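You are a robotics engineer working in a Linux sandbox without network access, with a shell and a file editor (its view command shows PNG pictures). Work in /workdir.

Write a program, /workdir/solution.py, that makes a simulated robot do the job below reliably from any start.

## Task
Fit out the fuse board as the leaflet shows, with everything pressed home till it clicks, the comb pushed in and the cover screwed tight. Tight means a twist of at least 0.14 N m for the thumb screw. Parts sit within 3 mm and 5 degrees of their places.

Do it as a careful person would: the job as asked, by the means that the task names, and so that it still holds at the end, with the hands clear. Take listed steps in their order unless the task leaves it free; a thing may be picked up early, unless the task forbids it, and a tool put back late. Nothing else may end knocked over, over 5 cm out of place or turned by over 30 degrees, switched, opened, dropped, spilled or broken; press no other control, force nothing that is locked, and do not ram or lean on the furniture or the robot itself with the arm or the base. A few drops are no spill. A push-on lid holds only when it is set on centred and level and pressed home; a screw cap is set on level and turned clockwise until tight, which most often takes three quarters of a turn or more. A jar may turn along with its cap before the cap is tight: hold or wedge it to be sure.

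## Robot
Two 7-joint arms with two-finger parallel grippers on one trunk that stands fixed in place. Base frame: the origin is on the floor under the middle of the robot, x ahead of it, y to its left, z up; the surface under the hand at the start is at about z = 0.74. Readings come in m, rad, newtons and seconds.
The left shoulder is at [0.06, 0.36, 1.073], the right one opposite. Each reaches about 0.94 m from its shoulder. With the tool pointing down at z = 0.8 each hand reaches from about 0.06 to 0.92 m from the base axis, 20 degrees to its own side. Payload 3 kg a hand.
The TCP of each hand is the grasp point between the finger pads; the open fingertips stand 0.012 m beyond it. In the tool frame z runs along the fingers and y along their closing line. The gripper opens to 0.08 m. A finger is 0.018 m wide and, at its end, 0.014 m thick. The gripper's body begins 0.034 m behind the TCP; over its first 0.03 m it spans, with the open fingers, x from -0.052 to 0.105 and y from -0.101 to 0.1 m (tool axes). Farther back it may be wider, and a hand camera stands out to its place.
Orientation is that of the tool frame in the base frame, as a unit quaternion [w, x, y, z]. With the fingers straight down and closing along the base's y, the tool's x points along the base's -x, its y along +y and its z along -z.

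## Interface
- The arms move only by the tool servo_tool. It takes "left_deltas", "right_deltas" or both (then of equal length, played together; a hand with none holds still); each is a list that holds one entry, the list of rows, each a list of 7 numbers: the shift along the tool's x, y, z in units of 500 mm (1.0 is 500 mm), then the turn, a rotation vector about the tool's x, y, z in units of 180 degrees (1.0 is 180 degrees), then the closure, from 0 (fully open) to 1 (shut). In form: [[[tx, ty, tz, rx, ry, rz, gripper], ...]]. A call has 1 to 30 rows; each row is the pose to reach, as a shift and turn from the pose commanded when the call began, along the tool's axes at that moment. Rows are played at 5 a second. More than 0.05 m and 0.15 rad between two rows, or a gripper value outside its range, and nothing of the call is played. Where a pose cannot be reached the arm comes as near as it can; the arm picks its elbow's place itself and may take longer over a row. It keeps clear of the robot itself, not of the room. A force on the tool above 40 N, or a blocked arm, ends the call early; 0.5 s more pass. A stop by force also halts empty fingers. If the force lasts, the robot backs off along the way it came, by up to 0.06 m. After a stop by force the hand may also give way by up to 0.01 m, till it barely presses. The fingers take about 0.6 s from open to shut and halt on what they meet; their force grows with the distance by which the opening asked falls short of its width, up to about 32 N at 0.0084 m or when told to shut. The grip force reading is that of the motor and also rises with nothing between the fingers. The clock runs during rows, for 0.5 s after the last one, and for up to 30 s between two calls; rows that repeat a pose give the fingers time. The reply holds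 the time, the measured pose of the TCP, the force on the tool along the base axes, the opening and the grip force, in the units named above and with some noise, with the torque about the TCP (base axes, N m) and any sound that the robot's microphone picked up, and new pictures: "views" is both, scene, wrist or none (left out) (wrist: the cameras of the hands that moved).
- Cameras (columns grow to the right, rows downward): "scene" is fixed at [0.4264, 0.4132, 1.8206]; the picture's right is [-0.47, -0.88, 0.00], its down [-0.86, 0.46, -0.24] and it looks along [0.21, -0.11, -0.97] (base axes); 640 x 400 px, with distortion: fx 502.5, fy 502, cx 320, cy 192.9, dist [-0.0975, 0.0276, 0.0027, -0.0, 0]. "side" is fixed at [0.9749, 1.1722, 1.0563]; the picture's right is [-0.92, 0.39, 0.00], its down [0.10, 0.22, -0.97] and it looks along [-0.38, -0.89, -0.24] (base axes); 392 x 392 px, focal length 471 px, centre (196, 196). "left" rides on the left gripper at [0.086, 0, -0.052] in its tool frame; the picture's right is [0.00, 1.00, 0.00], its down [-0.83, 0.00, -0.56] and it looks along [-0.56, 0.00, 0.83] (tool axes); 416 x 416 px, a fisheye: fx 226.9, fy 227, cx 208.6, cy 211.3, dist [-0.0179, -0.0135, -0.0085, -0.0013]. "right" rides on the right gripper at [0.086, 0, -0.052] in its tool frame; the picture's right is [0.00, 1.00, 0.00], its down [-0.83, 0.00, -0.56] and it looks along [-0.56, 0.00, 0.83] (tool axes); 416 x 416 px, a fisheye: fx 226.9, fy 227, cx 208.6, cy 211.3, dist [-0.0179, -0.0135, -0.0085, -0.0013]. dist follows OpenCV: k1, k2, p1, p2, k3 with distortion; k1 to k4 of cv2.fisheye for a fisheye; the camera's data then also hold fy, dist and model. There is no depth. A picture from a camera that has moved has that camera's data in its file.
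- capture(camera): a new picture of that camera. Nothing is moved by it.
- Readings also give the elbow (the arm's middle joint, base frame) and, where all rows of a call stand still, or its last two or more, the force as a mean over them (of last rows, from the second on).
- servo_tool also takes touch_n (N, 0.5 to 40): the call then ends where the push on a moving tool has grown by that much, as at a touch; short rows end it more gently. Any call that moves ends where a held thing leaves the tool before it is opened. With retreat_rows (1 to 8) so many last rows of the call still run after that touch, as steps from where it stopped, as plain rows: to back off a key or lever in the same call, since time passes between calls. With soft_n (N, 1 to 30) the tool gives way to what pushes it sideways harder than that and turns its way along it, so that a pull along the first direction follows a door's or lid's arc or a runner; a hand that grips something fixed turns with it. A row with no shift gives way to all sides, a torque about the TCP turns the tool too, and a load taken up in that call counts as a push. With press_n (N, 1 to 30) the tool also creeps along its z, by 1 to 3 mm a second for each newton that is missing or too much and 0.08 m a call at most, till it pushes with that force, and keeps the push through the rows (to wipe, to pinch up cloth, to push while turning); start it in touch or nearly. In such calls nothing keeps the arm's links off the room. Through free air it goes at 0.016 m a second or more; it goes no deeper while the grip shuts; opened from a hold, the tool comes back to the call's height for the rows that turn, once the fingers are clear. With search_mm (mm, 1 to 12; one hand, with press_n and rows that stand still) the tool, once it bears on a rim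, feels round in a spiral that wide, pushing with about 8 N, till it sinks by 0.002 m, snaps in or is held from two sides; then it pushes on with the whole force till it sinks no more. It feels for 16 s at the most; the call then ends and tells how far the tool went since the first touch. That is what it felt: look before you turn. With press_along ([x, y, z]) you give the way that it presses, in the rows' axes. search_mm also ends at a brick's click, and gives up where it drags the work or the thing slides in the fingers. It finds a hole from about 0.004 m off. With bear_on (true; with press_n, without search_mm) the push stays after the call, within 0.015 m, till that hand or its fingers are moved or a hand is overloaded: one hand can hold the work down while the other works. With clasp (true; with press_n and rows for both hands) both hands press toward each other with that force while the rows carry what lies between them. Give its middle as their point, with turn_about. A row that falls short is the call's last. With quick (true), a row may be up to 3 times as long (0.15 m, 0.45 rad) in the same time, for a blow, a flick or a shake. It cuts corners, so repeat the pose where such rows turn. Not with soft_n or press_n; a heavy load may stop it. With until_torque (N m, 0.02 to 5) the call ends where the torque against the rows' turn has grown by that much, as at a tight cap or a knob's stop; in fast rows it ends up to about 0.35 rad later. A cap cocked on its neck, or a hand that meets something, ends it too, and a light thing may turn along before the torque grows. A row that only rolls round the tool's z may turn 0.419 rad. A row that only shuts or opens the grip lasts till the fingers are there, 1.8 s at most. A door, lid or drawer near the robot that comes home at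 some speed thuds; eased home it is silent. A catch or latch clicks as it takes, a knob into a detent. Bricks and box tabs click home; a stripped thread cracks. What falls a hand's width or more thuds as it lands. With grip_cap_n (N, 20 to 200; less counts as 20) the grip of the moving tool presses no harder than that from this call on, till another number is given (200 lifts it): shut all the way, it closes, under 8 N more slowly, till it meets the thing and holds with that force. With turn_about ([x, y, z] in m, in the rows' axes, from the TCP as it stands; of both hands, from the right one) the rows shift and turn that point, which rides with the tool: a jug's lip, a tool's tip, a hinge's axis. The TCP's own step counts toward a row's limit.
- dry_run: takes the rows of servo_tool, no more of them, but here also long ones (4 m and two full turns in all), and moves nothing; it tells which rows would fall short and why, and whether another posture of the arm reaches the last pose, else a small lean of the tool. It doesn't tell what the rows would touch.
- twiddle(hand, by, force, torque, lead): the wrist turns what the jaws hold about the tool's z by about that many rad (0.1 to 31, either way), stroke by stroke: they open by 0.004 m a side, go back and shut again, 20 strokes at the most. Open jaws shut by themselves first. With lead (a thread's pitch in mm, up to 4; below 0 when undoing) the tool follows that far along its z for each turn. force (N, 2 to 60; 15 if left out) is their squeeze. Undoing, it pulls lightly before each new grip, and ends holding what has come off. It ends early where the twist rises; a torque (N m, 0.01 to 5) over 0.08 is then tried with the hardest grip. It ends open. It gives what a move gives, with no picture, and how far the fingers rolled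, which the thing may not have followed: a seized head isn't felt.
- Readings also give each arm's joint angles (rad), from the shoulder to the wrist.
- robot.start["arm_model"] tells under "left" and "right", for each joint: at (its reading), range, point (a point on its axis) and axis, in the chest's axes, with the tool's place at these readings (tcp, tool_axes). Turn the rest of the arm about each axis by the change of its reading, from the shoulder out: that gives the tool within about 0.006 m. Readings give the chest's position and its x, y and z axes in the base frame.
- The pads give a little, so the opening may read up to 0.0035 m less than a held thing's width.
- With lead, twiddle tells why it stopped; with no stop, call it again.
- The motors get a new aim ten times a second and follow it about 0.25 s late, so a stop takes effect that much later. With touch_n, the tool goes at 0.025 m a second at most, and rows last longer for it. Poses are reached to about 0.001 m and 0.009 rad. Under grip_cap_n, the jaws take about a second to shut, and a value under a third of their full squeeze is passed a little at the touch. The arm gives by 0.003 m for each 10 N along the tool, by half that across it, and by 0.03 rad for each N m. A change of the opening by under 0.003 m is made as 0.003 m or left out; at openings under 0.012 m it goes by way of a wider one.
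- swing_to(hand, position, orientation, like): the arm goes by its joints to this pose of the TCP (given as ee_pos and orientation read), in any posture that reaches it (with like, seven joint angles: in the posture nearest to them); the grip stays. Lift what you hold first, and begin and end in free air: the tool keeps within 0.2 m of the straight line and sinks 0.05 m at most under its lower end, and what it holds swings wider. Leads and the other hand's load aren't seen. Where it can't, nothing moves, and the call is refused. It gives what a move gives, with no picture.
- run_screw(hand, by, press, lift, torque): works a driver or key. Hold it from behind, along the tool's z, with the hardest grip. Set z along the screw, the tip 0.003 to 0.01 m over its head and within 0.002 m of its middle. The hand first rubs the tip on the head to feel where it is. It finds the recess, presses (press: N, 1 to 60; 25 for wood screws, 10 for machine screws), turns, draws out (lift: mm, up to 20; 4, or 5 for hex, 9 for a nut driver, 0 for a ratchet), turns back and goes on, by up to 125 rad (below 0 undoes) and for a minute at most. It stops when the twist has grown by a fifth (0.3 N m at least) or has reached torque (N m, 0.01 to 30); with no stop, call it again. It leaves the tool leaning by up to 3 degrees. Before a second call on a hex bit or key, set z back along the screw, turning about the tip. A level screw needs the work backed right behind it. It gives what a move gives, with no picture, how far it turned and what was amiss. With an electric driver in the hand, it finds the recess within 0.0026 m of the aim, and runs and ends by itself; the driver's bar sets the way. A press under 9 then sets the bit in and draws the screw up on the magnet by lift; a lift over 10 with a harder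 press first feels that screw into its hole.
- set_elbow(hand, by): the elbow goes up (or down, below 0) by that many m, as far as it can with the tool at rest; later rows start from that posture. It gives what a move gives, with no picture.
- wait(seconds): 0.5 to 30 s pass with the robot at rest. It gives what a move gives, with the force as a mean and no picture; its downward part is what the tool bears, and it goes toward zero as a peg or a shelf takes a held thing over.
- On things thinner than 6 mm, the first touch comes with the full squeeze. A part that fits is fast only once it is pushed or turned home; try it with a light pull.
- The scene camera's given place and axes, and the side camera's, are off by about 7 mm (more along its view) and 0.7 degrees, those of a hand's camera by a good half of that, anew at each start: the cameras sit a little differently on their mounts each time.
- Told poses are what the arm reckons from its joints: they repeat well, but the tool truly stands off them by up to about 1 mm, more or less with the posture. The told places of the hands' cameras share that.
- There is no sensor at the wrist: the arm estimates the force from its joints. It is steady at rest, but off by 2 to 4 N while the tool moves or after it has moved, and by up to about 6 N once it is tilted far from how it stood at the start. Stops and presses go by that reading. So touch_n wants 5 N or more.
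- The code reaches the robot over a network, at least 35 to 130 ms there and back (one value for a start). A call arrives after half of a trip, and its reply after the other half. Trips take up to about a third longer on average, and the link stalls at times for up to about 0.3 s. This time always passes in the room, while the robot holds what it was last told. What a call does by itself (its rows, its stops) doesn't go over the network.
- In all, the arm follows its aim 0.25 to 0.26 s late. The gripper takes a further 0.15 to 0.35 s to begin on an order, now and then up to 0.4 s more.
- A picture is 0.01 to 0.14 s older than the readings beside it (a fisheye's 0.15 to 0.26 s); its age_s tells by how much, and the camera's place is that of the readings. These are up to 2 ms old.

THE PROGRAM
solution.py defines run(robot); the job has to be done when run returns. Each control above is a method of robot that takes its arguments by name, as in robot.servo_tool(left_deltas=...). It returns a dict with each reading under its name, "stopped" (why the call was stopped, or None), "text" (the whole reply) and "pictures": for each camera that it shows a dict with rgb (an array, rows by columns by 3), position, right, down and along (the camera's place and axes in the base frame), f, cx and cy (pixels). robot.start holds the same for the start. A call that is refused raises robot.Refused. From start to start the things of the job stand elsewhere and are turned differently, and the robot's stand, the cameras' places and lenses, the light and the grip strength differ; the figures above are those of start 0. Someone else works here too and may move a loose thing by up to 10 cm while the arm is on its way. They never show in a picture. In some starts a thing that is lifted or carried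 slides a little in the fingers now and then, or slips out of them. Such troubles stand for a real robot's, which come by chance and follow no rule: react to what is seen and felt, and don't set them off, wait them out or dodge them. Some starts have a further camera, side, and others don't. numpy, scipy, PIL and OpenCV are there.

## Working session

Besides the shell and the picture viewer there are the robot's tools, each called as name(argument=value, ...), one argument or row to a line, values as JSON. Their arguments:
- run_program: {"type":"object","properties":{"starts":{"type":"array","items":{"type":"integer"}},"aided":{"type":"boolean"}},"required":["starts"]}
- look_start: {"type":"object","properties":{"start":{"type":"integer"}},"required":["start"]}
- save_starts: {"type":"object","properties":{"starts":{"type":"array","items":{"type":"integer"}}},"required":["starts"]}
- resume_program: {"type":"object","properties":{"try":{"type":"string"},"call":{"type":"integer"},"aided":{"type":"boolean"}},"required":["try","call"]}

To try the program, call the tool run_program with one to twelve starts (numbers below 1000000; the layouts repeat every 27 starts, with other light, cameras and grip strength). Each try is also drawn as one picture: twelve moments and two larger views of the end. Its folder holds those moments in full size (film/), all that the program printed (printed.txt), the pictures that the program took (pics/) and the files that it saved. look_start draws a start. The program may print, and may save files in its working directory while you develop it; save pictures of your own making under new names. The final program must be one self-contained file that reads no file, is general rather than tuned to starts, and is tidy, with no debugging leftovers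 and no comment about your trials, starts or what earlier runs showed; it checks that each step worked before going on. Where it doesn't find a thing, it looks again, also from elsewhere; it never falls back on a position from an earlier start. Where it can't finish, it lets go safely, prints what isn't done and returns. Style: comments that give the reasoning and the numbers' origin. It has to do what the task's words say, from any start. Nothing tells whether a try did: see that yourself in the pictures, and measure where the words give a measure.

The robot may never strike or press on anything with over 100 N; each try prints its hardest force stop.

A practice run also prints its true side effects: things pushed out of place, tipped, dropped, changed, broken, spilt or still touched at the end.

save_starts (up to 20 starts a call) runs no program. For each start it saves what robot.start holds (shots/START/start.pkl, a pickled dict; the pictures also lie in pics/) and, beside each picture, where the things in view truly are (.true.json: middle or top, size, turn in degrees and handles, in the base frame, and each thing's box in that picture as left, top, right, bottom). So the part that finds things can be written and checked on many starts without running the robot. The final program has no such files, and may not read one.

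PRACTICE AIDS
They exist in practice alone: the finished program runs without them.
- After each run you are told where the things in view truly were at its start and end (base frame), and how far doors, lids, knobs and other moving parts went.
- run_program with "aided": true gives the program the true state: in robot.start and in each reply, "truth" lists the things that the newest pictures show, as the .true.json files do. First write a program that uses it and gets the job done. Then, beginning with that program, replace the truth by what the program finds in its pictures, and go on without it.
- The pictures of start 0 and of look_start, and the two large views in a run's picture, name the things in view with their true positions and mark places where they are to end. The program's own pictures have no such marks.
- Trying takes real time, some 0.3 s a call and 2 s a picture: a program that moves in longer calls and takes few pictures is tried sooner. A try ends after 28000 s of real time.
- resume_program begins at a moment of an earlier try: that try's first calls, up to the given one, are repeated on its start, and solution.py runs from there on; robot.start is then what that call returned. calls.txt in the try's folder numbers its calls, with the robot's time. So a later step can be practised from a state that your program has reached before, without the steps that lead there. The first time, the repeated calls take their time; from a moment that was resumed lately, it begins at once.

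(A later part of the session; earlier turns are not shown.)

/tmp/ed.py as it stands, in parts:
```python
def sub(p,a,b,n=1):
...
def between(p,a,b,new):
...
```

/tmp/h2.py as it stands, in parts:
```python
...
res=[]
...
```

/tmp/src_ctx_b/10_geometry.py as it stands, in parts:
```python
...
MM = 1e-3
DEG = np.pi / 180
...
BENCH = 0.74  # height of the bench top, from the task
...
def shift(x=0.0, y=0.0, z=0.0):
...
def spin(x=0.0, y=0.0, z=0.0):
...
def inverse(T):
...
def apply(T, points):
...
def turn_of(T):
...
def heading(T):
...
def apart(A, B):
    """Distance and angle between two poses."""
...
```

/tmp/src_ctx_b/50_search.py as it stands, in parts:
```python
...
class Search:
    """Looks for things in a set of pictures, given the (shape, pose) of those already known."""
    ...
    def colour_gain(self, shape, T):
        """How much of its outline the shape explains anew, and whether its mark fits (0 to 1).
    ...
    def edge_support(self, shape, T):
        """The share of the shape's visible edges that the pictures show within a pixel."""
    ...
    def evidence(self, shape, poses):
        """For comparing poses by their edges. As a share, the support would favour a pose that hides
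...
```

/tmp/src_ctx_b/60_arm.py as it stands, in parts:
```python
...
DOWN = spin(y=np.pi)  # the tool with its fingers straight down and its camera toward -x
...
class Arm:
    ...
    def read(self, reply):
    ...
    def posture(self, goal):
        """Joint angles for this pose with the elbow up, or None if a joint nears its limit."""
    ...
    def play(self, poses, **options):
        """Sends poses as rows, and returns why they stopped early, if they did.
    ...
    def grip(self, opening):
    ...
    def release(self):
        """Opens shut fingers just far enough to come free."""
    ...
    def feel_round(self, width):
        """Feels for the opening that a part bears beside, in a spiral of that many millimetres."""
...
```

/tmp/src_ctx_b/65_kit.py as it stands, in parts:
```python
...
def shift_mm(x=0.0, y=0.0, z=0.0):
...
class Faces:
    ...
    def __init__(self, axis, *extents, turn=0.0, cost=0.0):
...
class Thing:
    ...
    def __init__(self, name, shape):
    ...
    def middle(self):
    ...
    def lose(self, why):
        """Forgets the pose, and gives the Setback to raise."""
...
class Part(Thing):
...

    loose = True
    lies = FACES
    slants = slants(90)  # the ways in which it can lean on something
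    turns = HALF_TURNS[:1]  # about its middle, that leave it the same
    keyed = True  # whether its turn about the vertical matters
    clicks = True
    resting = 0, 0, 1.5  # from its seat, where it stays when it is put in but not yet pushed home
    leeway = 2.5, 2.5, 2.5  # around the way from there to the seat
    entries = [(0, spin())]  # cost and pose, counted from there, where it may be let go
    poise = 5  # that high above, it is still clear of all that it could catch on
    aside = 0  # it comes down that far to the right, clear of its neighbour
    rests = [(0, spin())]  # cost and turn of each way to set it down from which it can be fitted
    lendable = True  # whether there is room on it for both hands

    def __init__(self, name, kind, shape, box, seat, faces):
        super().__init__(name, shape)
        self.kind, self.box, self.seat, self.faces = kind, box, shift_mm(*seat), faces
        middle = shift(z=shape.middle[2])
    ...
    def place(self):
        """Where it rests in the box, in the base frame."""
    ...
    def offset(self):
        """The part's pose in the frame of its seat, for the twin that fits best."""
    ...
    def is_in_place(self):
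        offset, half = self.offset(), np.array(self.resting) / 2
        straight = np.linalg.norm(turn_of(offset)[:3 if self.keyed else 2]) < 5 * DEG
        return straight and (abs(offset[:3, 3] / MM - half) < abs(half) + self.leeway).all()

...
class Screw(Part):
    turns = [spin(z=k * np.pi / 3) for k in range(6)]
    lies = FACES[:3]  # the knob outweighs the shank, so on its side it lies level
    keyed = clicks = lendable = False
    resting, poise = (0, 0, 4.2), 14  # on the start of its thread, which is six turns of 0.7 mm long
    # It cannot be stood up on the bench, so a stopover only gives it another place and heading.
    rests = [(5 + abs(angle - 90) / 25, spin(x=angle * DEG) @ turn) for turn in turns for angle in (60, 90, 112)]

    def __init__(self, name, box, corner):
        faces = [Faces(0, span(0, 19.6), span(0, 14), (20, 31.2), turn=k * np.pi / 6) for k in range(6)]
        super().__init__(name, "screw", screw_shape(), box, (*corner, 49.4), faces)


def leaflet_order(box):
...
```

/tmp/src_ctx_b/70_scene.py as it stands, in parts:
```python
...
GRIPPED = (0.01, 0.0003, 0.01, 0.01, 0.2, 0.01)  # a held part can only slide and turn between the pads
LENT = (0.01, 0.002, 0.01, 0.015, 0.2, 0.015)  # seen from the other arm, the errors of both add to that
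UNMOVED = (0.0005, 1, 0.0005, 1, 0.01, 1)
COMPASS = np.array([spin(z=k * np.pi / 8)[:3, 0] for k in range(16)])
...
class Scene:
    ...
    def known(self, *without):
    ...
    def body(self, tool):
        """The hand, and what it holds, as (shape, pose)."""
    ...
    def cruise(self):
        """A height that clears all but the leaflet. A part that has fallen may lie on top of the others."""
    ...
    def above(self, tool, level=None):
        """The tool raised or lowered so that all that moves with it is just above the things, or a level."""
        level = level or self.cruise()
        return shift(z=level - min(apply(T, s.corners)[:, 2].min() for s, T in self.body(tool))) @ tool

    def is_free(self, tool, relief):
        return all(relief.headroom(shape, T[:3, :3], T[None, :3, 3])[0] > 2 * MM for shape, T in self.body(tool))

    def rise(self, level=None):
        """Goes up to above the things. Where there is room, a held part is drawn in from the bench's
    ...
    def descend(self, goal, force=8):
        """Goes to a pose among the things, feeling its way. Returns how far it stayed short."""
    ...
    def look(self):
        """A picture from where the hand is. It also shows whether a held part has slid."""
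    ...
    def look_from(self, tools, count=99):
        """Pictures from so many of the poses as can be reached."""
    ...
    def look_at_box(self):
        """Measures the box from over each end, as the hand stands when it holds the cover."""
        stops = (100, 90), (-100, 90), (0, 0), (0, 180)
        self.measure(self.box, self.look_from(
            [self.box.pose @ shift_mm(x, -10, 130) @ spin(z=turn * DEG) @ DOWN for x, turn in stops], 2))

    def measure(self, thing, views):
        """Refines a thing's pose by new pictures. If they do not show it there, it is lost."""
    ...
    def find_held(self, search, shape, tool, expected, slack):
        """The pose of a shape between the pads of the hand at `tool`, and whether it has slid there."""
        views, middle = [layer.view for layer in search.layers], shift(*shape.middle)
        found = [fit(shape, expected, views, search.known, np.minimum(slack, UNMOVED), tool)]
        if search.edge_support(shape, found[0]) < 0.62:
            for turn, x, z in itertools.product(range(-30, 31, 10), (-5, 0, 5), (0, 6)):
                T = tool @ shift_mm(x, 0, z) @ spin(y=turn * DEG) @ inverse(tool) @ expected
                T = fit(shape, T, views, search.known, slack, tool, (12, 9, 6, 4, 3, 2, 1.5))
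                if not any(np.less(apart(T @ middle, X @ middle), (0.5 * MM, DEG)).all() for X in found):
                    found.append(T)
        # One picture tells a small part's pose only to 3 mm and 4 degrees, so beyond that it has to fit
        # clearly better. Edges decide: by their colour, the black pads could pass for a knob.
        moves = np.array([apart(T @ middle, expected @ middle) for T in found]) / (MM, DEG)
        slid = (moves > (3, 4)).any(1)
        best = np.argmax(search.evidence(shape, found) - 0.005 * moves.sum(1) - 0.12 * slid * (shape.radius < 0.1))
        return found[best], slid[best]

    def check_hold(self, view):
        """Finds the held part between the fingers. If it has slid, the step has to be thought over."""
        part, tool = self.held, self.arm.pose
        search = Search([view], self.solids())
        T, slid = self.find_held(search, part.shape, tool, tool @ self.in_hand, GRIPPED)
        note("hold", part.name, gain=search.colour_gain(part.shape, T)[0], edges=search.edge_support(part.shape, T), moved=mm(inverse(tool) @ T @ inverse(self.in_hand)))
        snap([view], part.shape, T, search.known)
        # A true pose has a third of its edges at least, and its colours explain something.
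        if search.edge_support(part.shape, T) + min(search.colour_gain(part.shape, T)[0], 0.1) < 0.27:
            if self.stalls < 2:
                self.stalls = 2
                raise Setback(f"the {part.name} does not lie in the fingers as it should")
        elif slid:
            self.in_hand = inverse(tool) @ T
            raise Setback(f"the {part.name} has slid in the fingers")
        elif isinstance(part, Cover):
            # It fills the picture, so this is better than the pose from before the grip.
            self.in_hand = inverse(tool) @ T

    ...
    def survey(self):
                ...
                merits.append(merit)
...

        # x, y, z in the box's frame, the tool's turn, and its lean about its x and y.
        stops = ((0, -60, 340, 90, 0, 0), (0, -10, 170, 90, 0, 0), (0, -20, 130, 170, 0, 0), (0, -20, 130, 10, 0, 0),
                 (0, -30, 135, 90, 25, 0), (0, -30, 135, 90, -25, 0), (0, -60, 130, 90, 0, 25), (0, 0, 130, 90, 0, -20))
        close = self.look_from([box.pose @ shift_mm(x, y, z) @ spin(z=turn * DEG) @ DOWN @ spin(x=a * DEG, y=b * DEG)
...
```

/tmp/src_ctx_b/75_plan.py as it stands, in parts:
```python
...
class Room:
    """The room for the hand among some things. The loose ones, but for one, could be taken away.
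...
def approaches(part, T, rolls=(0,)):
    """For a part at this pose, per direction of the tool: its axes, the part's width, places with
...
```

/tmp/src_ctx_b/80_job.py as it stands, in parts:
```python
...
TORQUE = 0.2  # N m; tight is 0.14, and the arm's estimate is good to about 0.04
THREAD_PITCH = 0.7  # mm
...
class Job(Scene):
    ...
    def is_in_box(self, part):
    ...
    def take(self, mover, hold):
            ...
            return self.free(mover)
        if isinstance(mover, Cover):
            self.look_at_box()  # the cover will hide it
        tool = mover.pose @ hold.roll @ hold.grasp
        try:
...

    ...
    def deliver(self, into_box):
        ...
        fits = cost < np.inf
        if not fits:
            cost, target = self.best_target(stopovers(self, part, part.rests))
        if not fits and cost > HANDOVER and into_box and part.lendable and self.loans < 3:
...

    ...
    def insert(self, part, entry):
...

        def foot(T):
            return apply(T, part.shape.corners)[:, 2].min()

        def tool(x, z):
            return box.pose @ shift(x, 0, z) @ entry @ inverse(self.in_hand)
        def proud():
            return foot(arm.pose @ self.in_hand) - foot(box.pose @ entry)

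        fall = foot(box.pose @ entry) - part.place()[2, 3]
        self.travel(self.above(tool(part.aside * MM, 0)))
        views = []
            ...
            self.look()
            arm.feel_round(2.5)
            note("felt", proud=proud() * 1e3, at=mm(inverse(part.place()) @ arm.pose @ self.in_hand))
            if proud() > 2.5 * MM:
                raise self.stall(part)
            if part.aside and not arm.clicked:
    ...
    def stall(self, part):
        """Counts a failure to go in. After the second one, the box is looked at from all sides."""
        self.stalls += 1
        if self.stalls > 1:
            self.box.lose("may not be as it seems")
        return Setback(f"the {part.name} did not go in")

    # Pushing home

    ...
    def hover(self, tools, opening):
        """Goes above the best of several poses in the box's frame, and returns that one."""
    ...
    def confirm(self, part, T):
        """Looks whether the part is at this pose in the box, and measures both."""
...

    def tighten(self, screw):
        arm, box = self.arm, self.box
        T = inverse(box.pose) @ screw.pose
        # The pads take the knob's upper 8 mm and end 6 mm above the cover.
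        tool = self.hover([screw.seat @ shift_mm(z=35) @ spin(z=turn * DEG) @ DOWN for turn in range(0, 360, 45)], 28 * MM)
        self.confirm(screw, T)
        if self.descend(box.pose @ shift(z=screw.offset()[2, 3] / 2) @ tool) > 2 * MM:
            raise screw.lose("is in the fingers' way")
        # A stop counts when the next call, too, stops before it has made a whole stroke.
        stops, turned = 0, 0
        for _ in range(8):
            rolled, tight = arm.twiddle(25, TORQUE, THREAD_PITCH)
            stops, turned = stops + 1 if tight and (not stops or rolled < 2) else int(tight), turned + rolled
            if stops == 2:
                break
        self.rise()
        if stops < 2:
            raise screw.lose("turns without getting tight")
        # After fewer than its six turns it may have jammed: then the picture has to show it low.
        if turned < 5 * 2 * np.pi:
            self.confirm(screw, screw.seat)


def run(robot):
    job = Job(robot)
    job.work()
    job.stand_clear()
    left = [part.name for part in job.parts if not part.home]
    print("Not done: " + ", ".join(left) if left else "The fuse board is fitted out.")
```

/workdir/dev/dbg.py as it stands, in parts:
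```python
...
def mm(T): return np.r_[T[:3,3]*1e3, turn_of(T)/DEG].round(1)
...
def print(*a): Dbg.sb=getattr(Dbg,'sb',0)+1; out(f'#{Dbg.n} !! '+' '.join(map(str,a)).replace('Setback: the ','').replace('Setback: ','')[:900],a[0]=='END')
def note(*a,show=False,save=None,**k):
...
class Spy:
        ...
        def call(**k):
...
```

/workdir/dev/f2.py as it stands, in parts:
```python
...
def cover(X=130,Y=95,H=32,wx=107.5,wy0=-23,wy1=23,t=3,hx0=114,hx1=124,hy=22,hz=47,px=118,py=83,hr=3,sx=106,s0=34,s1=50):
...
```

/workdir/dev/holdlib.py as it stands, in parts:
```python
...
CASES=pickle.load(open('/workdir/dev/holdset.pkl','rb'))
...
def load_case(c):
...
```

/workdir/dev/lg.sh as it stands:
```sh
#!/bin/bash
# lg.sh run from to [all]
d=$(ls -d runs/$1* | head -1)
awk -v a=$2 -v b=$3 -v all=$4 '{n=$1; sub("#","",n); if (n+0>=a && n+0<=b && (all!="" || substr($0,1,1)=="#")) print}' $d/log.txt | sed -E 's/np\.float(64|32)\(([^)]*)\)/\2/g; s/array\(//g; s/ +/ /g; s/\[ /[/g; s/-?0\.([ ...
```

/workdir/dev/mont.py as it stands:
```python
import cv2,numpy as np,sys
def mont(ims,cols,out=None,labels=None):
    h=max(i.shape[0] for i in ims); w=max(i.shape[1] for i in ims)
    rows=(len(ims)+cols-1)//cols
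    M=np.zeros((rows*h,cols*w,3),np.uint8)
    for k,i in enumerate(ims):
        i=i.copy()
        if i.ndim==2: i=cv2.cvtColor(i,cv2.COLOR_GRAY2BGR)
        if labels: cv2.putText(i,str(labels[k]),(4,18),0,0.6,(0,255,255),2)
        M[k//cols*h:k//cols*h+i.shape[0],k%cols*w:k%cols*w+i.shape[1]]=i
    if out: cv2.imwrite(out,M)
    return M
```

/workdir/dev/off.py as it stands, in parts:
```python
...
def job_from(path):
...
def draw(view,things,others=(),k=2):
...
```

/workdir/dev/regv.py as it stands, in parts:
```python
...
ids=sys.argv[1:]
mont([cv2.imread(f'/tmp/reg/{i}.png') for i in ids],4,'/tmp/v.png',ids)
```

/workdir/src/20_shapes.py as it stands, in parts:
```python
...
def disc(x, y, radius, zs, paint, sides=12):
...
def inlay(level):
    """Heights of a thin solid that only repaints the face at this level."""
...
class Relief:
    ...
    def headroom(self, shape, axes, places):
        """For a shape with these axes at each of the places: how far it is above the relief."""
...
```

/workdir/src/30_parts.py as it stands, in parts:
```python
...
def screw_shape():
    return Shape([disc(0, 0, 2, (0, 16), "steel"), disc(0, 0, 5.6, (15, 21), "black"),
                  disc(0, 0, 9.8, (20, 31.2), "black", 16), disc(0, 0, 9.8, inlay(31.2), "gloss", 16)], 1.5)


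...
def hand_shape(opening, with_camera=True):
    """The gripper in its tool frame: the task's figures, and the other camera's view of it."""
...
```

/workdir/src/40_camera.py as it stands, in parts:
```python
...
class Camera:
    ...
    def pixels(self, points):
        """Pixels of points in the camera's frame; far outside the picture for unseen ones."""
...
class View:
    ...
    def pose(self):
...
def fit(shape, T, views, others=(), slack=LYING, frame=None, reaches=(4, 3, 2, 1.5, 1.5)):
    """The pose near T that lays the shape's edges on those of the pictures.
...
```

```bash
cd /workdir; for s in 27 28 29 30 31 32 33 34; do echo "== $s"; n=$(grep -m1 "HOME comb" runs/030_start$s/log.txt | sed 's/#\([0-9]*\).*/\1/'); W=150 dev/lg.sh 030_start$s $n $((n+42)) | grep -E "plan cover|hold cover|!!|lowered|felt|measure box|HOME cover" | head -12; done
```

```text
== 27
#293 measure box m1.33 e0.61 [0.1 0 0 0 0 -0.1]
#293 plan cover hold=(1.0, [118.8, 0 , 50.5, -127.3, 127.3, 0 ]), 26, 0, None)
#297 measure box m1.36 e0.62 [-0.5 -0.4 0 0 0 0 ]
#306 hold cover gain=0.43 e0.66 [0 0.5 1.2 2.1 -0.6 0.1]
#306 !! cover has slid in the fingers
#309 hold cover gain=0.42 e0.66 [0.1 0.1 0.2 0.2 0.2 0 ]
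#311 hold cover gain=0.47 e0.65 [0 -0.4 -0.3 0.1 0.2 0.1]
#313 lowered proud=-0.02 entry=[0 0 0 0 0 0] at=[-0.2 0.1 0.7 0.1 0.3 -0.1]
#319 measure box m1.28 e0.57 [-0.6 -0.3 0 0 0 0 ]
#319 HOME cover 
#329 measure box m1.11 e0.56 [-0.4 -0.5 0 0 0 0.5]
#331 measure box m0.96 e0.45 [0.1 0.3 0 0 0 -0.2]
== 28
#293 measure box m1.27 e0.57 [-0.1 1.5 0 0 0 0.1]
#293 plan cover hold=(1.0, [118.8, 0 , 50.5, 127.3, -127.3, 0 ]), 26, 0, None)
#297 measure box m1.2 e0.5 [-0.3 -0.2 0 0 0 0.1]
#306 hold cover gain=0.44 e0.61 [0 1. 0.6 1.1 -0.7 0.3]
#308 hold cover gain=0.49 e0.61 [0.1 -0.3 -0.1 0.2 -0.3 0 ]
#310 lowered proud=-0.47 entry=[0 0 0 0 0 0] at=[0.4 0.4 0 0.2 0.1 0.1]
#316 measure box m1.2 e0.52 [-0.4 -0.6 0 0 0 0.1]
#316 HOME cover 
#326 measure box m1.0 e0.55 [-0.7 0.6 0 0 0 -0.1]
#328 measure box m0.92 e0.5 [0.1 -0.1 0 0 0 0 ]
#330 lowered proud=-1.02 entry=[0 0 1. 0 0 0] at=[0 0.7 -1. -0.1 -0.1 0.1]
== 29
#289 measure box m1.32 e0.58 [0.1 1. 0 0 0 0 ]
#289 plan cover hold=(0.8, [118.8, 0 , 48. , -127.3, 127.3, 0 ]), 26, 0, None)
#293 measure box m1.31 e0.57 [0 -0.7 0 0 0 -0.1]
#302 hold cover gain=0.44 e0.62 [0.5 0.2 1.5 1.9 -1. -0.2]
#302 !! cover has slid in the fingers
#305 hold cover gain=0.43 e0.66 [-0.2 0.2 -0.7 0.5 0.5 0 ]
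#307 hold cover gain=0.47 e0.66 [0.3 -0.1 0.1 -0.1 0.1 0.1]
#309 lowered proud=0.04 entry=[0 0 0 0 0 0] at=[-0.1 0.2 0.4 0.2 0 0 ]
#315 measure box m1.24 e0.54 [-0.1 -0.5 0 0 0 0 ]
#315 HOME cover 
#327 measure box m1.49 e0.66 [0.2 0.7 0 0 0 0.3]
#329 measure box m1.47 e0.62 [0.1 0.1 0 0 0 -0.1]
== 30
#355 measure box m1.14 e0.56 [0 0.9 0 0 0 0 ]
#355 plan cover hold=(1.0, [118.8, 0 , 50.5, -127.3, 127.3, 0 ]), 26, 0, None)
#359 measure box m1.16 e0.53 [0.1 -0.3 0 0 0 0 ]
#368 hold cover gain=0.35 e0.4 [-0.8 -0.4 -1.2 1.5 0.3 0.2]
#370 hold cover gain=0.49 e0.68 [0.3 0.8 4. 1.9 -0.6 -0.2]
#370 !! cover has slid in the fingers
#373 hold cover gain=0.49 e0.71 [0.4 0.2 -0.4 0.2 0.1 0 ]
#375 hold cover gain=0.48 e0.71 [0 -0.1 0.3 0.1 0 0.1]
#377 lowered proud=-0.2 entry=[0 0 0 0 0 0] at=[0.2 1. 0.1 0 0.1 0 ]
#383 measure box m1.27 e0.61 [-0.1 -0.2 0 0 0 0.1]
#383 HOME cover 
#395 measure box m1.35 e0.58 [-0.2 -0.5 0 0 0 0.2]
== 31
#333 measure box m1.14 e0.5 [-0.1 3.1 0 0 0 0.4]
#333 plan cover hold=(1.2, [118.8, 0 , 48. , -122. , 122. , 10.7]), 26, 0, None)
#337 measure box m1.06 e0.41 [-0.2 -0.6 0 0 0 0 ]
#346 hold cover gain=0.4 e0.6 [-0.8 -0.7 0.5 0.4 -0.1 0 ]
#348 hold cover gain=0.35 e0.6 [0 0.3 0 -0.1 -0.1 0.1]
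#350 lowered proud=0.0 entry=[0 0 0 0 0 0] at=[-0.1 0.8 1. 0.2 0.3 0.1]
#356 measure box m1.18 e0.51 [0.1 -0.4 0 0 0 -0.1]
#356 HOME cover 
#365 measure box m1.03 e0.57 [-0.6 1. 0 0 0 0.2]
#367 measure box m0.94 e0.51 [0 -0.2 0 0 0 -0.1]
#369 lowered proud=-1.1 entry=[0 0 1. 0 0 0] at=[0.2 0.2 -1.1 -0.1 0 0.2]
== 32
#289 measure box m1.26 e0.53 [0 1.2 0 0 0 0 ]
#289 plan cover hold=(1.2, [118.8, 0 , 48. , -122. , 122. , 10.7]), 26, 0, None)
#293 measure box m1.26 e0.56 [0.3 -0.4 0 0 0 0.1]
#302 hold cover gain=0.44 e0.64 [0.2 0.4 0.3 0.4 0 -0.2]
#304 hold cover gain=0.47 e0.63 [0 -0.3 -0.3 0.1 -0.1 0 ]
#306 lowered proud=-0.32 entry=[0 0 0 0 0 0] at=[-0.7 0.4 0.5 0.4 0.1 -0.1]
#312 measure box m1.34 e0.64 [0 -0.5 0 0 0 0.1]
#312 HOME cover 
#324 measure box m1.46 e0.64 [0.1 0 0 0 0 0 ]
#326 measure box m1.44 e0.62 [0.1 0 0 0 0 0 ]
#328 lowered proud=0.0 entry=[0 0 1. 0 0 180] at=[-0.3 0.2 0.1 -0.3 0.3 -180 ]
== 33
#306 measure box m1.12 e0.48 [-0.4 1. 0 0 0 -0.1]
#306 plan cover hold=(1.0, [118.8, 0 , 50.5, 127.3, -127.3, 0 ]), 26, 0, None)
#310 measure box m0.99 e0.37 [-2.3 -2.8 0 0 0 0.4]
#319 hold cover gain=0.44 e0.7 [-1.1 0.9 -0.5 1.8 0 1.1]
#319 !! cover has slid in the fingers
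#322 hold cover gain=0.44 e0.7 [0 -0.2 -0.2 0 0 0.1]
#324 hold cover gain=0.46 e0.69 [0 0 0 0 0.3 -0.1]
#326 lowered proud=8.75 entry=[0 0 0 0 0 0] at=[0.3 0 9.6 0.1 0.3 -0.2]
#327 hold cover gain=0.42 e0.67 [0.4 0.1 -0.4 -0.4 -5.4 -0.2]
#327 !! cover has slid in the fingers
#330 hold cover gain=0.47 e0.68 [-0.1 0.1 0.5 0.4 -0.2 0.1]
#332 hold cover gain=0.47 e0.69 [0.1 0.1 0 0 0.2 0 ]
== 34
#289 measure box m1.17 e0.47 [0.4 3.3 0 0 0 0.3]
#289 plan cover hold=(1.0, [118.8, 0 , 50.5, -127.3, 127.3, 0 ]), 26, 0, None)
#293 measure box m1.14 e0.41 [-1.1 -0.2 0 0 0 0.1]
#302 hold cover gain=0.26 e0.42 [-1.7 -1.6 -2.2 0.6 1.2 0.6]
#302 !! cover has slid in the fingers
#304 hold cover gain=0.27 e0.45 [0 0.2 0.7 0.3 0.1 0.2]
#306 hold cover gain=0.27 e0.45 [-0.3 1.2 -0.1 0.9 2.7 0.3]
#308 lowered proud=31.53 entry=[0 0 0 0 0 0] at=[-0.1 1.5 33.2 0.7 0.2 -0.4]
#309 hold cover gain=0.29 e0.37 [0.8 -0.1 -1.5 -0.1 0.7 -0.1]
#311 felt proud=25.43 at=[-0.7 1.1 27.7 0.9 0.4 0.7]
#311 !! cover did not go in
#314 hold cover gain=0.28 e0.41 [0.4 -0.8 2.1 0.6 0.5 -0.4]
```

```bash
cd /workdir; cat > /tmp/c1.py <<'E'
exec(open('/workdir/dev/off.py').read())
job=job_from('runs/030_start27/state_13.pkl')[0]; part=job.parts[13]
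here,there=Room(job.known(),part),Room(job.known(part))
for axes,width,points,costs,roll in approaches(part,part.pose):
    if abs(axes[2,2])>0.999 and points[0,0]>0:
        k=np.flatnonzero(abs(points[:,1])<1e-4); T=part.pose; P=part.place()
        print(points[k,2]*1e3); print(costs[k].round(2)); print(here.costs(0.026,T[:3,:3]@axes,apply(T,points[k])),there.costs(width+0.005,P[:3,:3]@axes,apply(P,points[k])))
        print([ (r.headroom(hand_shape(17),P[:3,:3]@axes,apply(P,points[k]))*1e3).round(1) for r,c in there.levels])
        print([ (r.headroom(hand_shape(26),T[:3,:3]@axes,apply(T,points[k]))*1e3).round(1) for r,c in here.levels])
E
OMP_NUM_THREADS=1 python /tmp/c1.py
```

```text
[44.  45.  48.  50.5 53.5 55.5]
[1.4 1.1 0.8 1.  1.6 6. ]
[inf inf inf  0.  0.  0.] [0. 0. 0. 0. 0. 0.]
[array([30.4, 31.4, 34.4, 36.9, 39.9, 41.9]), array([30.4, 31.4, 34.4, 36.9, 39.9, 41.9]), array([30.4, 31.4, 34.4, 36.9, 39.9, 41.9])]
[array([-3.2, -2.2,  0.8,  3.3,  6.3,  8.3]), array([-3.2, -2.2,  0.8,  3.3,  6.3,  8.3]), array([-3.2, -2.2,  0.8,  3.3,  6.3,  8.3])]
[44.  45.  48.  50.5 53.5 55.5]
[1.4 1.1 0.8 1.  1.6 6. ]
[inf inf inf  0.  0.  0.] [0. 0. 0. 0. 0. 0.]
[array([30.4, 31.4, 34.4, 36.9, 39.9, 41.9]), array([30.4, 31.4, 34.4, 36.9, 39.9, 41.9]), array([30.4, 31.4, 34.4, 36.9, 39.9, 41.9])]
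[array([-3.2, -2.2,  0.8,  3.3,  6.3,  8.3]), array([-3.2, -2.2,  0.8,  3.3,  6.3,  8.3]), array([-3.2, -2.2,  0.8,  3.3,  6.3,  8.3])]
```

```bash
cd /workdir; python3 - <<'E'
exec(open('/tmp/ed.py').read())
p='src/30_parts.py'
sub(p,'disc(0, 0, 9.8, inlay(31.2), "gloss", 16)','disc(0, 0, 9.6, inlay(31.2), "gloss", 16)')
sub(p,'disc(0, 0, 2, (0, 16), "steel")','disc(0, 0, 2, (0.3, 16), "steel")') if 0 else None
p='src/70_scene.py'
sub(p,'''        """The tool raised or lowered so that all that moves with it is just above the things, or a level."""
        level = level or self.cruise()
        return shift(z=level - min(apply(T, s.corners)[:, 2].min() for s, T in self.body(tool))) @ tool
''','''        """The tool raised or lowered so that all that moves with it is just above the things, or a level.
        A held part gets the room to droop by 6 degrees."""
        hand, *load = (apply(T, shape.corners) for shape, T in self.body(tool))
        lows = [hand[:, 2]] + [c[:, 2] - 0.1 * np.linalg.norm(c[:, :2] - tool[:2, 3], axis=1) for c in load]
        return shift(z=(level or self.cruise()) - min(map(min, lows))) @ tool
''')
sub(p,'''"""Measures the box from over each end, as the hand stands when it holds the cover."""''','''"""Measures the box from over each end, or else from the sides."""''')
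between(p,'        views, middle = [layer.view for layer in search.layers], shift(*shape.middle)','    def check_hold','''        def change(T, other):
            return np.divide(apart(inverse(T) @ tool, inverse(other) @ tool), (MM, DEG))

        views, large = [layer.view for layer in search.layers], shape.radius > 0.1
        found = [fit(shape, expected, views, search.known, np.minimum(slack, UNMOVED), tool)]
        if search.edge_support(shape, found[0]) < 0.62:
            # A small part turns about the line through the pads; a large one also droops from them.
            turns = itertools.product(range(-12, 13, 4), range(-10, 11, 5), [0], (0, 5)) if large else \\
                itertools.product([0], range(-30, 31, 10), (-5, 0, 5), (0, 6))
            for droop, turn, x, z in turns:
                T = tool @ shift_mm(x, 0, z) @ spin(x=droop * DEG, y=turn * DEG) @ inverse(tool) @ expected
                T = fit(shape, T, views, search.known, DROOPING if large else slack, tool, (12, 9, 6, 4, 3, 2, 1.5))
                if all((change(T, other) > (0.5, 0.5)).any() for other in found):
                    found.append(T)
        # One picture tells a small part's pose only to 3 mm and 4 degrees, so beyond that it has to fit
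        # clearly better. Edges decide: by their colour, the black pads could pass for a knob.
        moves = np.array([change(T, expected) for T in found])
        slid = (moves > (3, 4)).any(1)
        best = np.argmax(search.evidence(shape, found) - 0.005 * moves.sum(1) - (0 if large else 0.12 * slid))
        return found[best], slid[best]

''')
sub(p,"UNMOVED = (","DROOPING = (0.01, 0.001, 0.01, 0.04, 0.2, 0.02)\nUNMOVED = (")
sub(p,"""        stops = ((0, -60, 340, 90, 0, 0), (0, -10, 170, 90, 0, 0), (0, -20, 130, 170, 0, 0), (0, -20, 130, 10, 0, 0),
""","""        stops = ((0, -60, 340, 90, 0, 0), (100, -20, 150, 90, 0, 0), (-100, -20, 150, 90, 0, 0),
                 (0, -20, 130, 170, 0, 0), (0, -20, 130, 10, 0, 0),
""")
p='src/65_kit.py'
sub(p,"""    leeway = 2.5, 2.5, 2.5  # around the way from there to the seat
""","""    leeway = 2.5, 2.5, 2.5  # around the way from there to the seat
    askew = 5  # degrees by which it may seem to be off there
""")
sub(p,"""        straight = np.linalg.norm(turn_of(offset)[:3 if self.keyed else 2]) < 5 * DEG
        return straight and (abs(offset[:3, 3] / MM - half) < abs(half) + self.leeway).all()""",
"""        straight = np.arccos(min(offset[2, 2], 1)) < self.askew * DEG and (not self.keyed or abs(heading(offset)) < self.askew * DEG)
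        way_off = (apply(offset, self.shape.middle) - self.shape.middle) / MM
        return straight and (abs(way_off - half) < abs(half) + self.leeway).all()""")
sub(p,"""    resting, poise = (0, 0, 4.2), 14  # on the start of its thread, which is six turns of 0.7 mm long
""","""    resting, poise = (0, 0, 4.2), 14  # on the start of its thread, which is six turns of 0.7 mm long
    leeway, askew = (5, 5, 4), 25  # only the knob shows, and at that height it can only be in its hole
""")
p='src/80_job.py'
sub(p,"""        if isinstance(mover, Cover):
            self.look_at_box()  # the cover will hide it
""","""        if isinstance(mover, Cover) and not self.is_in_box(mover):
            # It will hide the box. Seen from where the hand will then be, the errors of arm and camera cancel.
            self.measure(self.box, self.look_from([mover.place() @ hold.grasp]))
""")
sub(p,"""        if not fits:
            # As a last resort it is set down just as it hangs under the upright hand.""","""        if not fits and (target is None or not into_box):
            # As a last resort it is set down just as it hangs under the upright hand.""")
sub(p,"""        def foot(T):
            return apply(T, part.shape.corners)[:, 2].min()

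""","")
sub(p,"""            return foot(arm.pose @ self.in_hand) - foot(box.pose @ entry)

        fall = foot(box.pose @ entry) - part.place()[2, 3]
""","""            return apply(arm.pose @ self.in_hand, part.shape.middle)[2] - apply(box.pose @ entry, part.shape.middle)[2]

        fall = apply(box.pose @ entry, part.shape.corners)[:, 2].min() - part.place()[2, 3]
""")
sub(p,"""            arm.feel_round(2.5)
""","""            arm.feel_round(2.5)
            if isinstance(part, Cover):
                self.look()  # it may have tipped in the fingers instead of sinking
""")
sub(p,'''        """Counts a failure to go in. After the second one, the box is looked at from all sides."""
        self.stalls += 1
        if self.stalls > 1:
''','''        """Counts a failure to go in. After the second one, the box is looked at from all sides.
        The cover hides the box, so that is set down at once."""
        self.stalls += 1
        if isinstance(part, Cover):
            self.stalls = 2
        elif self.stalls > 1:
''')
E
cat src/10_geometry.py | sed -n 20,67p
```

```text
# --------------------------------------------------------------------------------------

def pose(position=(0, 0, 0), turn=(0, 0, 0)):
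    """A pose from a position and a rotation vector or matrix."""
    T = np.eye(4)
    T[:3, :3] = turn if np.ndim(turn) == 2 else Rotation.from_rotvec(turn).as_matrix()
    T[:3, 3] = position
    return T


def shift(x=0.0, y=0.0, z=0.0):
    return pose((x, y, z))


def spin(x=0.0, y=0.0, z=0.0):
    return pose(turn=(x, y, z))


def inverse(T):
    return pose(-T[:3, :3].T @ T[:3, 3], T[:3, :3].T)


def apply(T, points):
    return np.asarray(points) @ T[:3, :3].T + T[:3, 3]


def turn_of(T):
    return Rotation.from_matrix(T[:3, :3]).as_rotvec()


def heading(T):
    return np.arctan2(T[1, 0], T[0, 0])


def wrap(angle):
    return (angle + np.pi) % (2 * np.pi) - np.pi


def apart(A, B):
    """Distance and angle between two poses."""
    D = inverse(A) @ B
    return np.linalg.norm(D[:3, 3]), np.linalg.norm(turn_of(D))


def unit(v):
    return v / (np.linalg.norm(v, axis=-1, keepdims=True) + 1e-12)
```

```bash
cd /workdir; python3 - <<'E'
exec(open('/tmp/ed.py').read())
p='src/80_job.py'
between(p,"    def tighten(self, screw):","def run(robot):",'''    def tighten(self, screw):
        arm, box = self.arm, self.box

        def raised():
            return shift_mm(z=max(0, screw.resting[2] - THREAD_PITCH * screw.turned / (2 * np.pi)))

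        # The pads take all but a millimetre of the knob, and end 6 mm above the cover.
        tools = [screw.seat @ shift_mm(z=33) @ spin(z=turn * DEG) @ DOWN for turn in range(0, 360, 45)]
        tool = self.hover(tools, 28 * MM)
        self.confirm(screw, screw.seat @ raised())
        tool = box.pose @ tool
        for _ in range(4):
            if self.descend(raised() @ tool) > 2 * MM:
                raise screw.lose("is in the fingers' way")
            rolled, tight = arm.twiddle(25, TORQUE, THREAD_PITCH)
            screw.turned += rolled
            if tight:
                break
            # The hand follows the thread by its force reading, and so creeps up or down in a call.
            tool = shift(z=tool[2, 3] - arm.pose[2, 3]) @ arm.pose
        self.rise()
        if not tight:
            raise screw.lose("turns without getting tight")
        # After fewer than its six turns it may have jammed: then the picture has to show it low.
        if screw.turned < 5 * 2 * np.pi:
            self.confirm(screw, screw.seat)


''')
p='src/65_kit.py'
sub(p,"""        super().__init__(name, "screw", screw_shape(), box, (*corner, 49.4), faces)
""","""        super().__init__(name, "screw", screw_shape(), box, (*corner, 49.4), faces)
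        self.turned = 0  # rad, in its thread
""")
E
cat > dev/m7.py <<'E'
def setup(job):
    arm=job.arm; tw=arm.twiddle; hover=job.hover; robot=job.robot; count=[0]
    def hov(tools,opening):
        if len(tools)==8:
            want=(0.5,-0.8,1.3,0.0)[count[0]%4]
            P=[(arm.posture(job.box.pose@T),T) for T in tools]
            tools=[min((p for p in P if p[0] is not None),key=lambda p:abs(p[0][6]-want))[1]]
        return hover(tools,opening)
    job.hover=hov
    def tq():
        r=robot.wait(seconds=0.5); return np.array(r['left_ft_torque'])[2]
    def twiddle(by,torque,pitch):
        rolled,tight=tw(by,torque,pitch)
        if tight:
            count[0]+=1
            job.descend(shift(z=BENCH+0.0824-arm.pose[2,3])@arm.pose)
            a=tq(); arm.grip(0); b=tq(); P=arm.pose; prof=[]
            for k in range(1,40):
                arm.play([P@spin(z=0.015*k)]*2); t=tq()-a
                prof.append((round(turn_of(inverse(P)@arm.pose)[2],3),round(t,3)))
                if abs(t)>0.32: break
            note('PROFILE',f'open {a:.3f} shut {b:.3f}',' '.join(f'{x:.3f}:{y:.3f}' for x,y in prof))
            arm.release(); note('after',f'{tq():.3f}')
        return rolled,tight
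    arm.twiddle=twiddle
E
python dev/mk.py dev/m7.py 030_start29 16; export OMP_NUM_THREADS=1 OPENBLAS_NUM_THREADS=1; (python /tmp/h2.py 0 & python /tmp/h2.py 1; wait); python /tmp/h3.py | cut -c1-110
```

```text
runs/030_start29 state at 358 ['357 643.6 s servo_tool', '358 644.6 s servo_tool', '359 646.5 s servo_tool']
breaker 334 support pct [0.45 0.52 0.57 0.66] gain [0.13 0.19 0.26 0.45] t 0.44 slid 8 old 3
bar 143 support pct [0.32 0.36 0.43 0.64] gain [-0.04  0.13  0.25  0.46] t 0.42 slid 0 old 4
plate 139 support pct [0.62 0.66 0.73 0.83] gain [0.03 0.07 0.21 0.3 ] t 0.07 slid 0 old 0
switch 114 support pct [0.55 0.57 0.61 0.67] gain [0.17 0.31 0.41 0.54] t 0.3 slid 0 old 0
comb 52 support pct [0.09 0.22 0.31 0.46] gain [-0.46 -0.17  0.21  0.51] t 1.17 slid 0 old 4
cover 92 support pct [0.25 0.6  0.62 0.68] gain [0.39 0.4  0.43 0.47] t 2.28 slid 37 old 24
plug 86 support pct [0.23 0.3  0.53 0.63] gain [-0.03  0.14  0.23  0.39] t 0.6 slid 2 old 2
screw 207 support pct [0.13 0.29 0.41 0.56] gain [-0.36  0.13  0.3   0.57] t 0.84 slid 5 old 9
023_21:68 red breaker  raw old SLID [ 0.  7. -0.] s0.63 g0.50
023_21:71 red breaker  raw     SLID [ 0.  7. -0.] s0.65 g0.42
023_6:299 cover raw old      [ 0.  2. -0.] s0.65 g0.43
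024_10:650 blanking plu raw old      [ 0. -0.  1.] s0.23 g-0.03
024_10:655 blanking plu raw     SLID [ 6. -0. -3.] s0.30 g0.15
024_15:47 neutral bar raw          [ 1. -0.  0.] s0.37 g0.22
024_15:85 red breaker  raw old SLID [ 0.  6. -0.] s0.71 g0.60
024_15:88 red breaker  raw     SLID [ 0.  6. -0.] s0.71 g0.61
027_6:89 neutral bar raw          [ 0.  0. -0.] s0.37 g-0.03
027_6:92 neutral bar raw          [ 0.  1. -0.] s0.38 g-0.04
029_11:367 cover raw old      [-1.  2. -0.] s0.67 g0.45
029_13:305 comb raw old      [-1. -1.  3.] s0.24 g-0.12
029_13:307 comb raw old      [-0.  0.  0.] s0.22 g-0.09
029_13:309 comb raw old      [ 1. -2.  3.] s0.25 g-0.17
029_13:312 comb raw          [-0. -0. -0.] s0.09 g-0.46
029_13:381 comb raw          [ 0. -0.  0.] s0.41 g0.20
029_13:383 comb raw old      [ 0. -0.  0.] s0.37 g0.27
029_13:578 cover raw old      [ 0.  1. -0.] s0.71 g0.49
029_13:581 cover raw old      [ 0.  1. -0.] s0.71 g0.48
029_13:583 cover raw old      [ 0.  1. -0.] s0.70 g0.47
029_13:586 cover raw old      [-0.  1.  0.] s0.72 g0.46
029_16:454 blanking plu raw     SLID [-4.  3.  3.] s0.67 g0.85
029_16:676 thumb screw  raw old SLID [ 2. -2.  1.] s0.70 g0.64
029_25:338 cover raw old      [ 1.  2. -0.] s0.60 g0.44
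029_25:341 cover raw old      [0. 1. 0.] s0.72 g0.42
029_25:343 cover raw old      [1. 2. 1.] s0.74 g0.81
029_25:346 cover raw old SLID [ 1. -0.  3.] s0.25 g0.50
029_25:380 cover raw old SLID [ 0.  4. -0.] s0.68 g0.65
029_25:383 cover raw     SLID [ 0.  4. -0.] s0.67 g0.65
029_25:385 cover raw     SLID [ 0.  4. -1.] s0.71 g0.67
029_25:388 cover raw     SLID [ 1.  4. -2.] s0.66 g0.67
029_25:457 cover raw old      [0. 0. 0.] s0.67 g0.62
029_25:460 cover raw old      [0. 0. 0.] s0.61 g0.65
029_25:463 cover raw old      [0. 0. 0.] s0.62 g0.64
030_27:306 cover raw old      [ 0.  2. -0.] s0.65 g0.43
030_27:456 thumb screw  raw old SLID [ 7.  9. -2.] s0.46 g0.82
030_27:459 thumb screw  raw          [ 0.  1. -0.] s0.19 g-0.36
030_27:461 thumb screw  raw          [0. 0. 0.] s0.13 g0.10
030_29:302 cover raw old      [ 1.  2. -0.] s0.65 g0.44
030_30:241 blue breaker raw     SLID [-1.  2.  4.] s0.78 g0.46
030_30:320 green breake raw old SLID [-0.  8.  1.] s0.67 g0.48
030_30:323 green breake raw     SLID [-0.  8.  1.] s0.66 g0.52
030_30:325 green breake raw     SLID [-0.  8.  1.] s0.74 g0.34
030_30:341 comb raw          [ 1. -1.  2.] s0.34 g0.20
030_30:368 cover raw     SLID [-0.  3. -0.] s0.67 g0.48
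030_30:370 cover raw old SLID [ 0.  3. -0.] s0.68 g0.49
030_30:375 cover raw     SLID [ 0.  3. -0.] s0.70 g0.48
030_30:453 thumb screw  raw          [-0. -0.  1.] s0.36 g0.22
030_30:47 neutral bar raw          [ 0. -1.  3.] s0.32 g0.31
030_30:585 thumb screw  raw          [-0. -0.  1.] s0.46 g0.17
030_30:613 thumb screw  raw          [-0.  0. -1.] s0.57 g-0.18
030_31:395 blanking plu raw          [0. 0. 0.] s0.49 g0.13
030_31:482 thumb screw  raw          [0. 1. 0.] s0.48 g0.13
030_32:435 thumb screw  raw          [-2.  2.  1.] s0.49 g0.15
030_32:451 thumb screw  raw     SLID [-3.  1.  3.] s0.70 g0.72
030_32:469 thumb screw  raw     SLID [ 5. -5. -3.] s0.61 g0.41
030_32:536 thumb screw  raw          [0. 1. 1.] s0.48 g0.07
030_33:319 cover raw old      [-1.  0.  0.] s0.70 g0.44
030_33:327 cover raw old SLID [-0.  0. -5.] s0.67 g0.44
030_33:330 cover raw     SLID [-0.  0. -5.] s0.66 g0.46
030_33:332 cover raw     SLID [-0.  0. -5.] s0.68 g0.47
030_33:335 cover raw     SLID [-0.  0. -7.] s0.69 g0.48
030_33:340 cover raw     SLID [-0.  0. -9.] s0.66 g0.47
030_33:342 cover raw     SLID [-0.  0. -8.] s0.68 g0.45
030_33:345 cover raw     SLID [-0.  0. -9.] s0.69 g0.47
030_33:350 cover raw     SLID [-0. -0. -6.] s0.66 g0.45
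030_33:352 cover raw     SLID [-1. -0. -6.] s0.73 g0.56
030_33:354 cover raw     SLID [-1. -0. -6.] s0.68 g0.65
030_33:358 cover raw     SLID [-0. -0. -6.] s0.81 g0.85
030_33:379 cover raw old SLID [ 1.  1. -5.] s0.70 g0.49
030_33:382 cover raw     SLID [ 1.  1. -5.] s0.68 g0.48
030_33:384 cover raw     SLID [ 1.  1. -5.] s0.68 g0.50
030_33:387 cover raw old SLID [  1.   2. -10.] s0.77 g0.51
030_33:390 cover raw     SLID [  1.   1. -10.] s0.74 g0.48
030_33:392 cover raw     SLID [  1.   1. -10.] s0.77 g0.49
030_33:395 cover raw old SLID [  2.   2. -16.] s0.76 g0.56
030_33:398 cover raw     SLID [  2.   2. -16.] s0.72 g0.48
030_33:400 cover raw     SLID [  2.   2. -16.] s0.71 g0.52
030_33:403 cover raw     SLID [  2.   2. -20.] s0.74 g0.60
030_33:47 neutral bar raw          [ 2. -1.  1.] s0.41 g0.16
030_33:50 neutral bar raw          [3. 0. 1.] s0.52 g0.13
030_34:302 cover raw old SLID [ 0.  4. -2.] s0.72 g0.42
030_34:304 cover raw     SLID [ 0.  4. -2.] s0.71 g0.41
030_34:306 cover raw     SLID [0. 5. 0.] s0.74 g0.45
030_34:309 cover raw     SLID [-0.  4.  5.] s0.78 g0.45
030_34:314 cover raw old SLID [-0.  5.  6.] s0.74 g0.39
030_34:316 cover raw     SLID [-0.  5.  6.] s0.74 g0.40
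030_34:318 cover raw     SLID [-0.  6.  6.] s0.78 g0.44
030_34:321 cover raw     SLID [-0.  6.  6.] s0.80 g0.44
030_34:415 thumb screw  raw     SLID [-0.  0.  5.] s0.56 g0.59
```

```bash
cd /workdir; cat > /tmp/s2.py <<'E'
exec(open('/workdir/dev/holdlib.py').read())
C=[c for c in CASES if c['id'] in sys.argv[1:]]
ims=[]; labs=[]
for c in C:
    job,part,view,tool,known=load_case(c); E0=tool@job.in_hand; shape=part.shape
    search=Search([view],known); T,slid=job.find_held(search,shape,tool,E0,GRIPPED)
    print(c['id'],slid,mm(inverse(tool)@T@inverse(job.in_hand)),search.evidence(shape,[E0,T]),round(search.edge_support(shape,T),2),round(search.colour_gain(shape,T)[0],2))
    k=4 if shape.radius<0.03 else 2
    p=416*k-(view.camera.pixels(apply(inverse(view.pose)@T,shape.middle[None]))[0]*k).astype(int)
    for X in (E0,T):
        im=draw(view,[(shape,X)],known,k); ims.append(im[p[1]-180:p[1]+180,p[0]-180:p[0]+180]); labs.append(c['id'])
mont(ims,4,'/tmp/v.png',labs)
E
OMP_NUM_THREADS=1 python /tmp/s2.py 030_32:451 030_32:469 030_34:415 029_16:676 030_30:241 030_30:613; W=150 dev/lg.sh 030_start34 405 425 | grep -v -e newest -e twist
```

```text
029_16:676 True [ 2.3 -0.3 -2.3 -0.   0.8 -0.1] [0.1 0.4] 0.7 0.64
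030_30:241 True [-0.8  0.1  1.8 -0.   4.   0.2] [-0.1  0.3] 0.78 0.46
030_30:613 False [-0.3 -0.1  0.3  0.1 -0.6 -0. ] [0.  0.1] 0.57 -0.18
030_32:451 True [-3.4 -0.3  1.4  0.1  2.6  0. ] [0.1 0.4] 0.7 0.72
030_32:469 True [ 4.8 -0.2 -4.8 -0.1 -3.1 -0.1] [0.  0.3] 0.61 0.41
030_34:415 True [-0.4 -0.1  0.3  0.2  4.7 -0. ] [-0.1  0.3] 0.56 0.59
#405 HOME blanking plug 12 
#405 STATE 16 real=780.94
#405 plan thumb screw 1 hold=(1.1, [-1. , 1.7, 32.1, 155.9, -90 , 0 ]), 34, 0, None)
#407 measure thumb screw 1 m1.43 e0.81 [0.9 -0.3 0 0 0 0.8]
#409 measure thumb screw 1 m1.4 e0.78 [0.2 0.2 0 0 0 -1.6]
#411 gripped left opening=18.9 width=19.6 force=[0.9 1.1 -0.4]
#415 hold thumb screw 1 gain=0.53 e0.61 [0.5 0 0.1 0 -0.3 0 ]
#415 measure box m1.34 e0.53 [0.6 -1.5 0 0 0 0.1]
#417 hold thumb screw 1 gain=0.59 e0.59 [0.6 0 0.3 0.1 -0.3 0 ]
#417 measure box m1.34 e0.51 [-0.3 0.2 0 0 0 0.2]
#419 lowered proud=4.91 entry=[0 0 4.2 0 0 60 ] at=[0.2 -0.4 4.9 0 0 60.1]
#420 hold thumb screw 1 gain=0.55 e0.64 [0.7 -0.1 -2.2 0 -1.4 0 ]
#422 felt proud=0.61 at=[0.4 -1. 0.6 0.2 -0.2 59.8]
```

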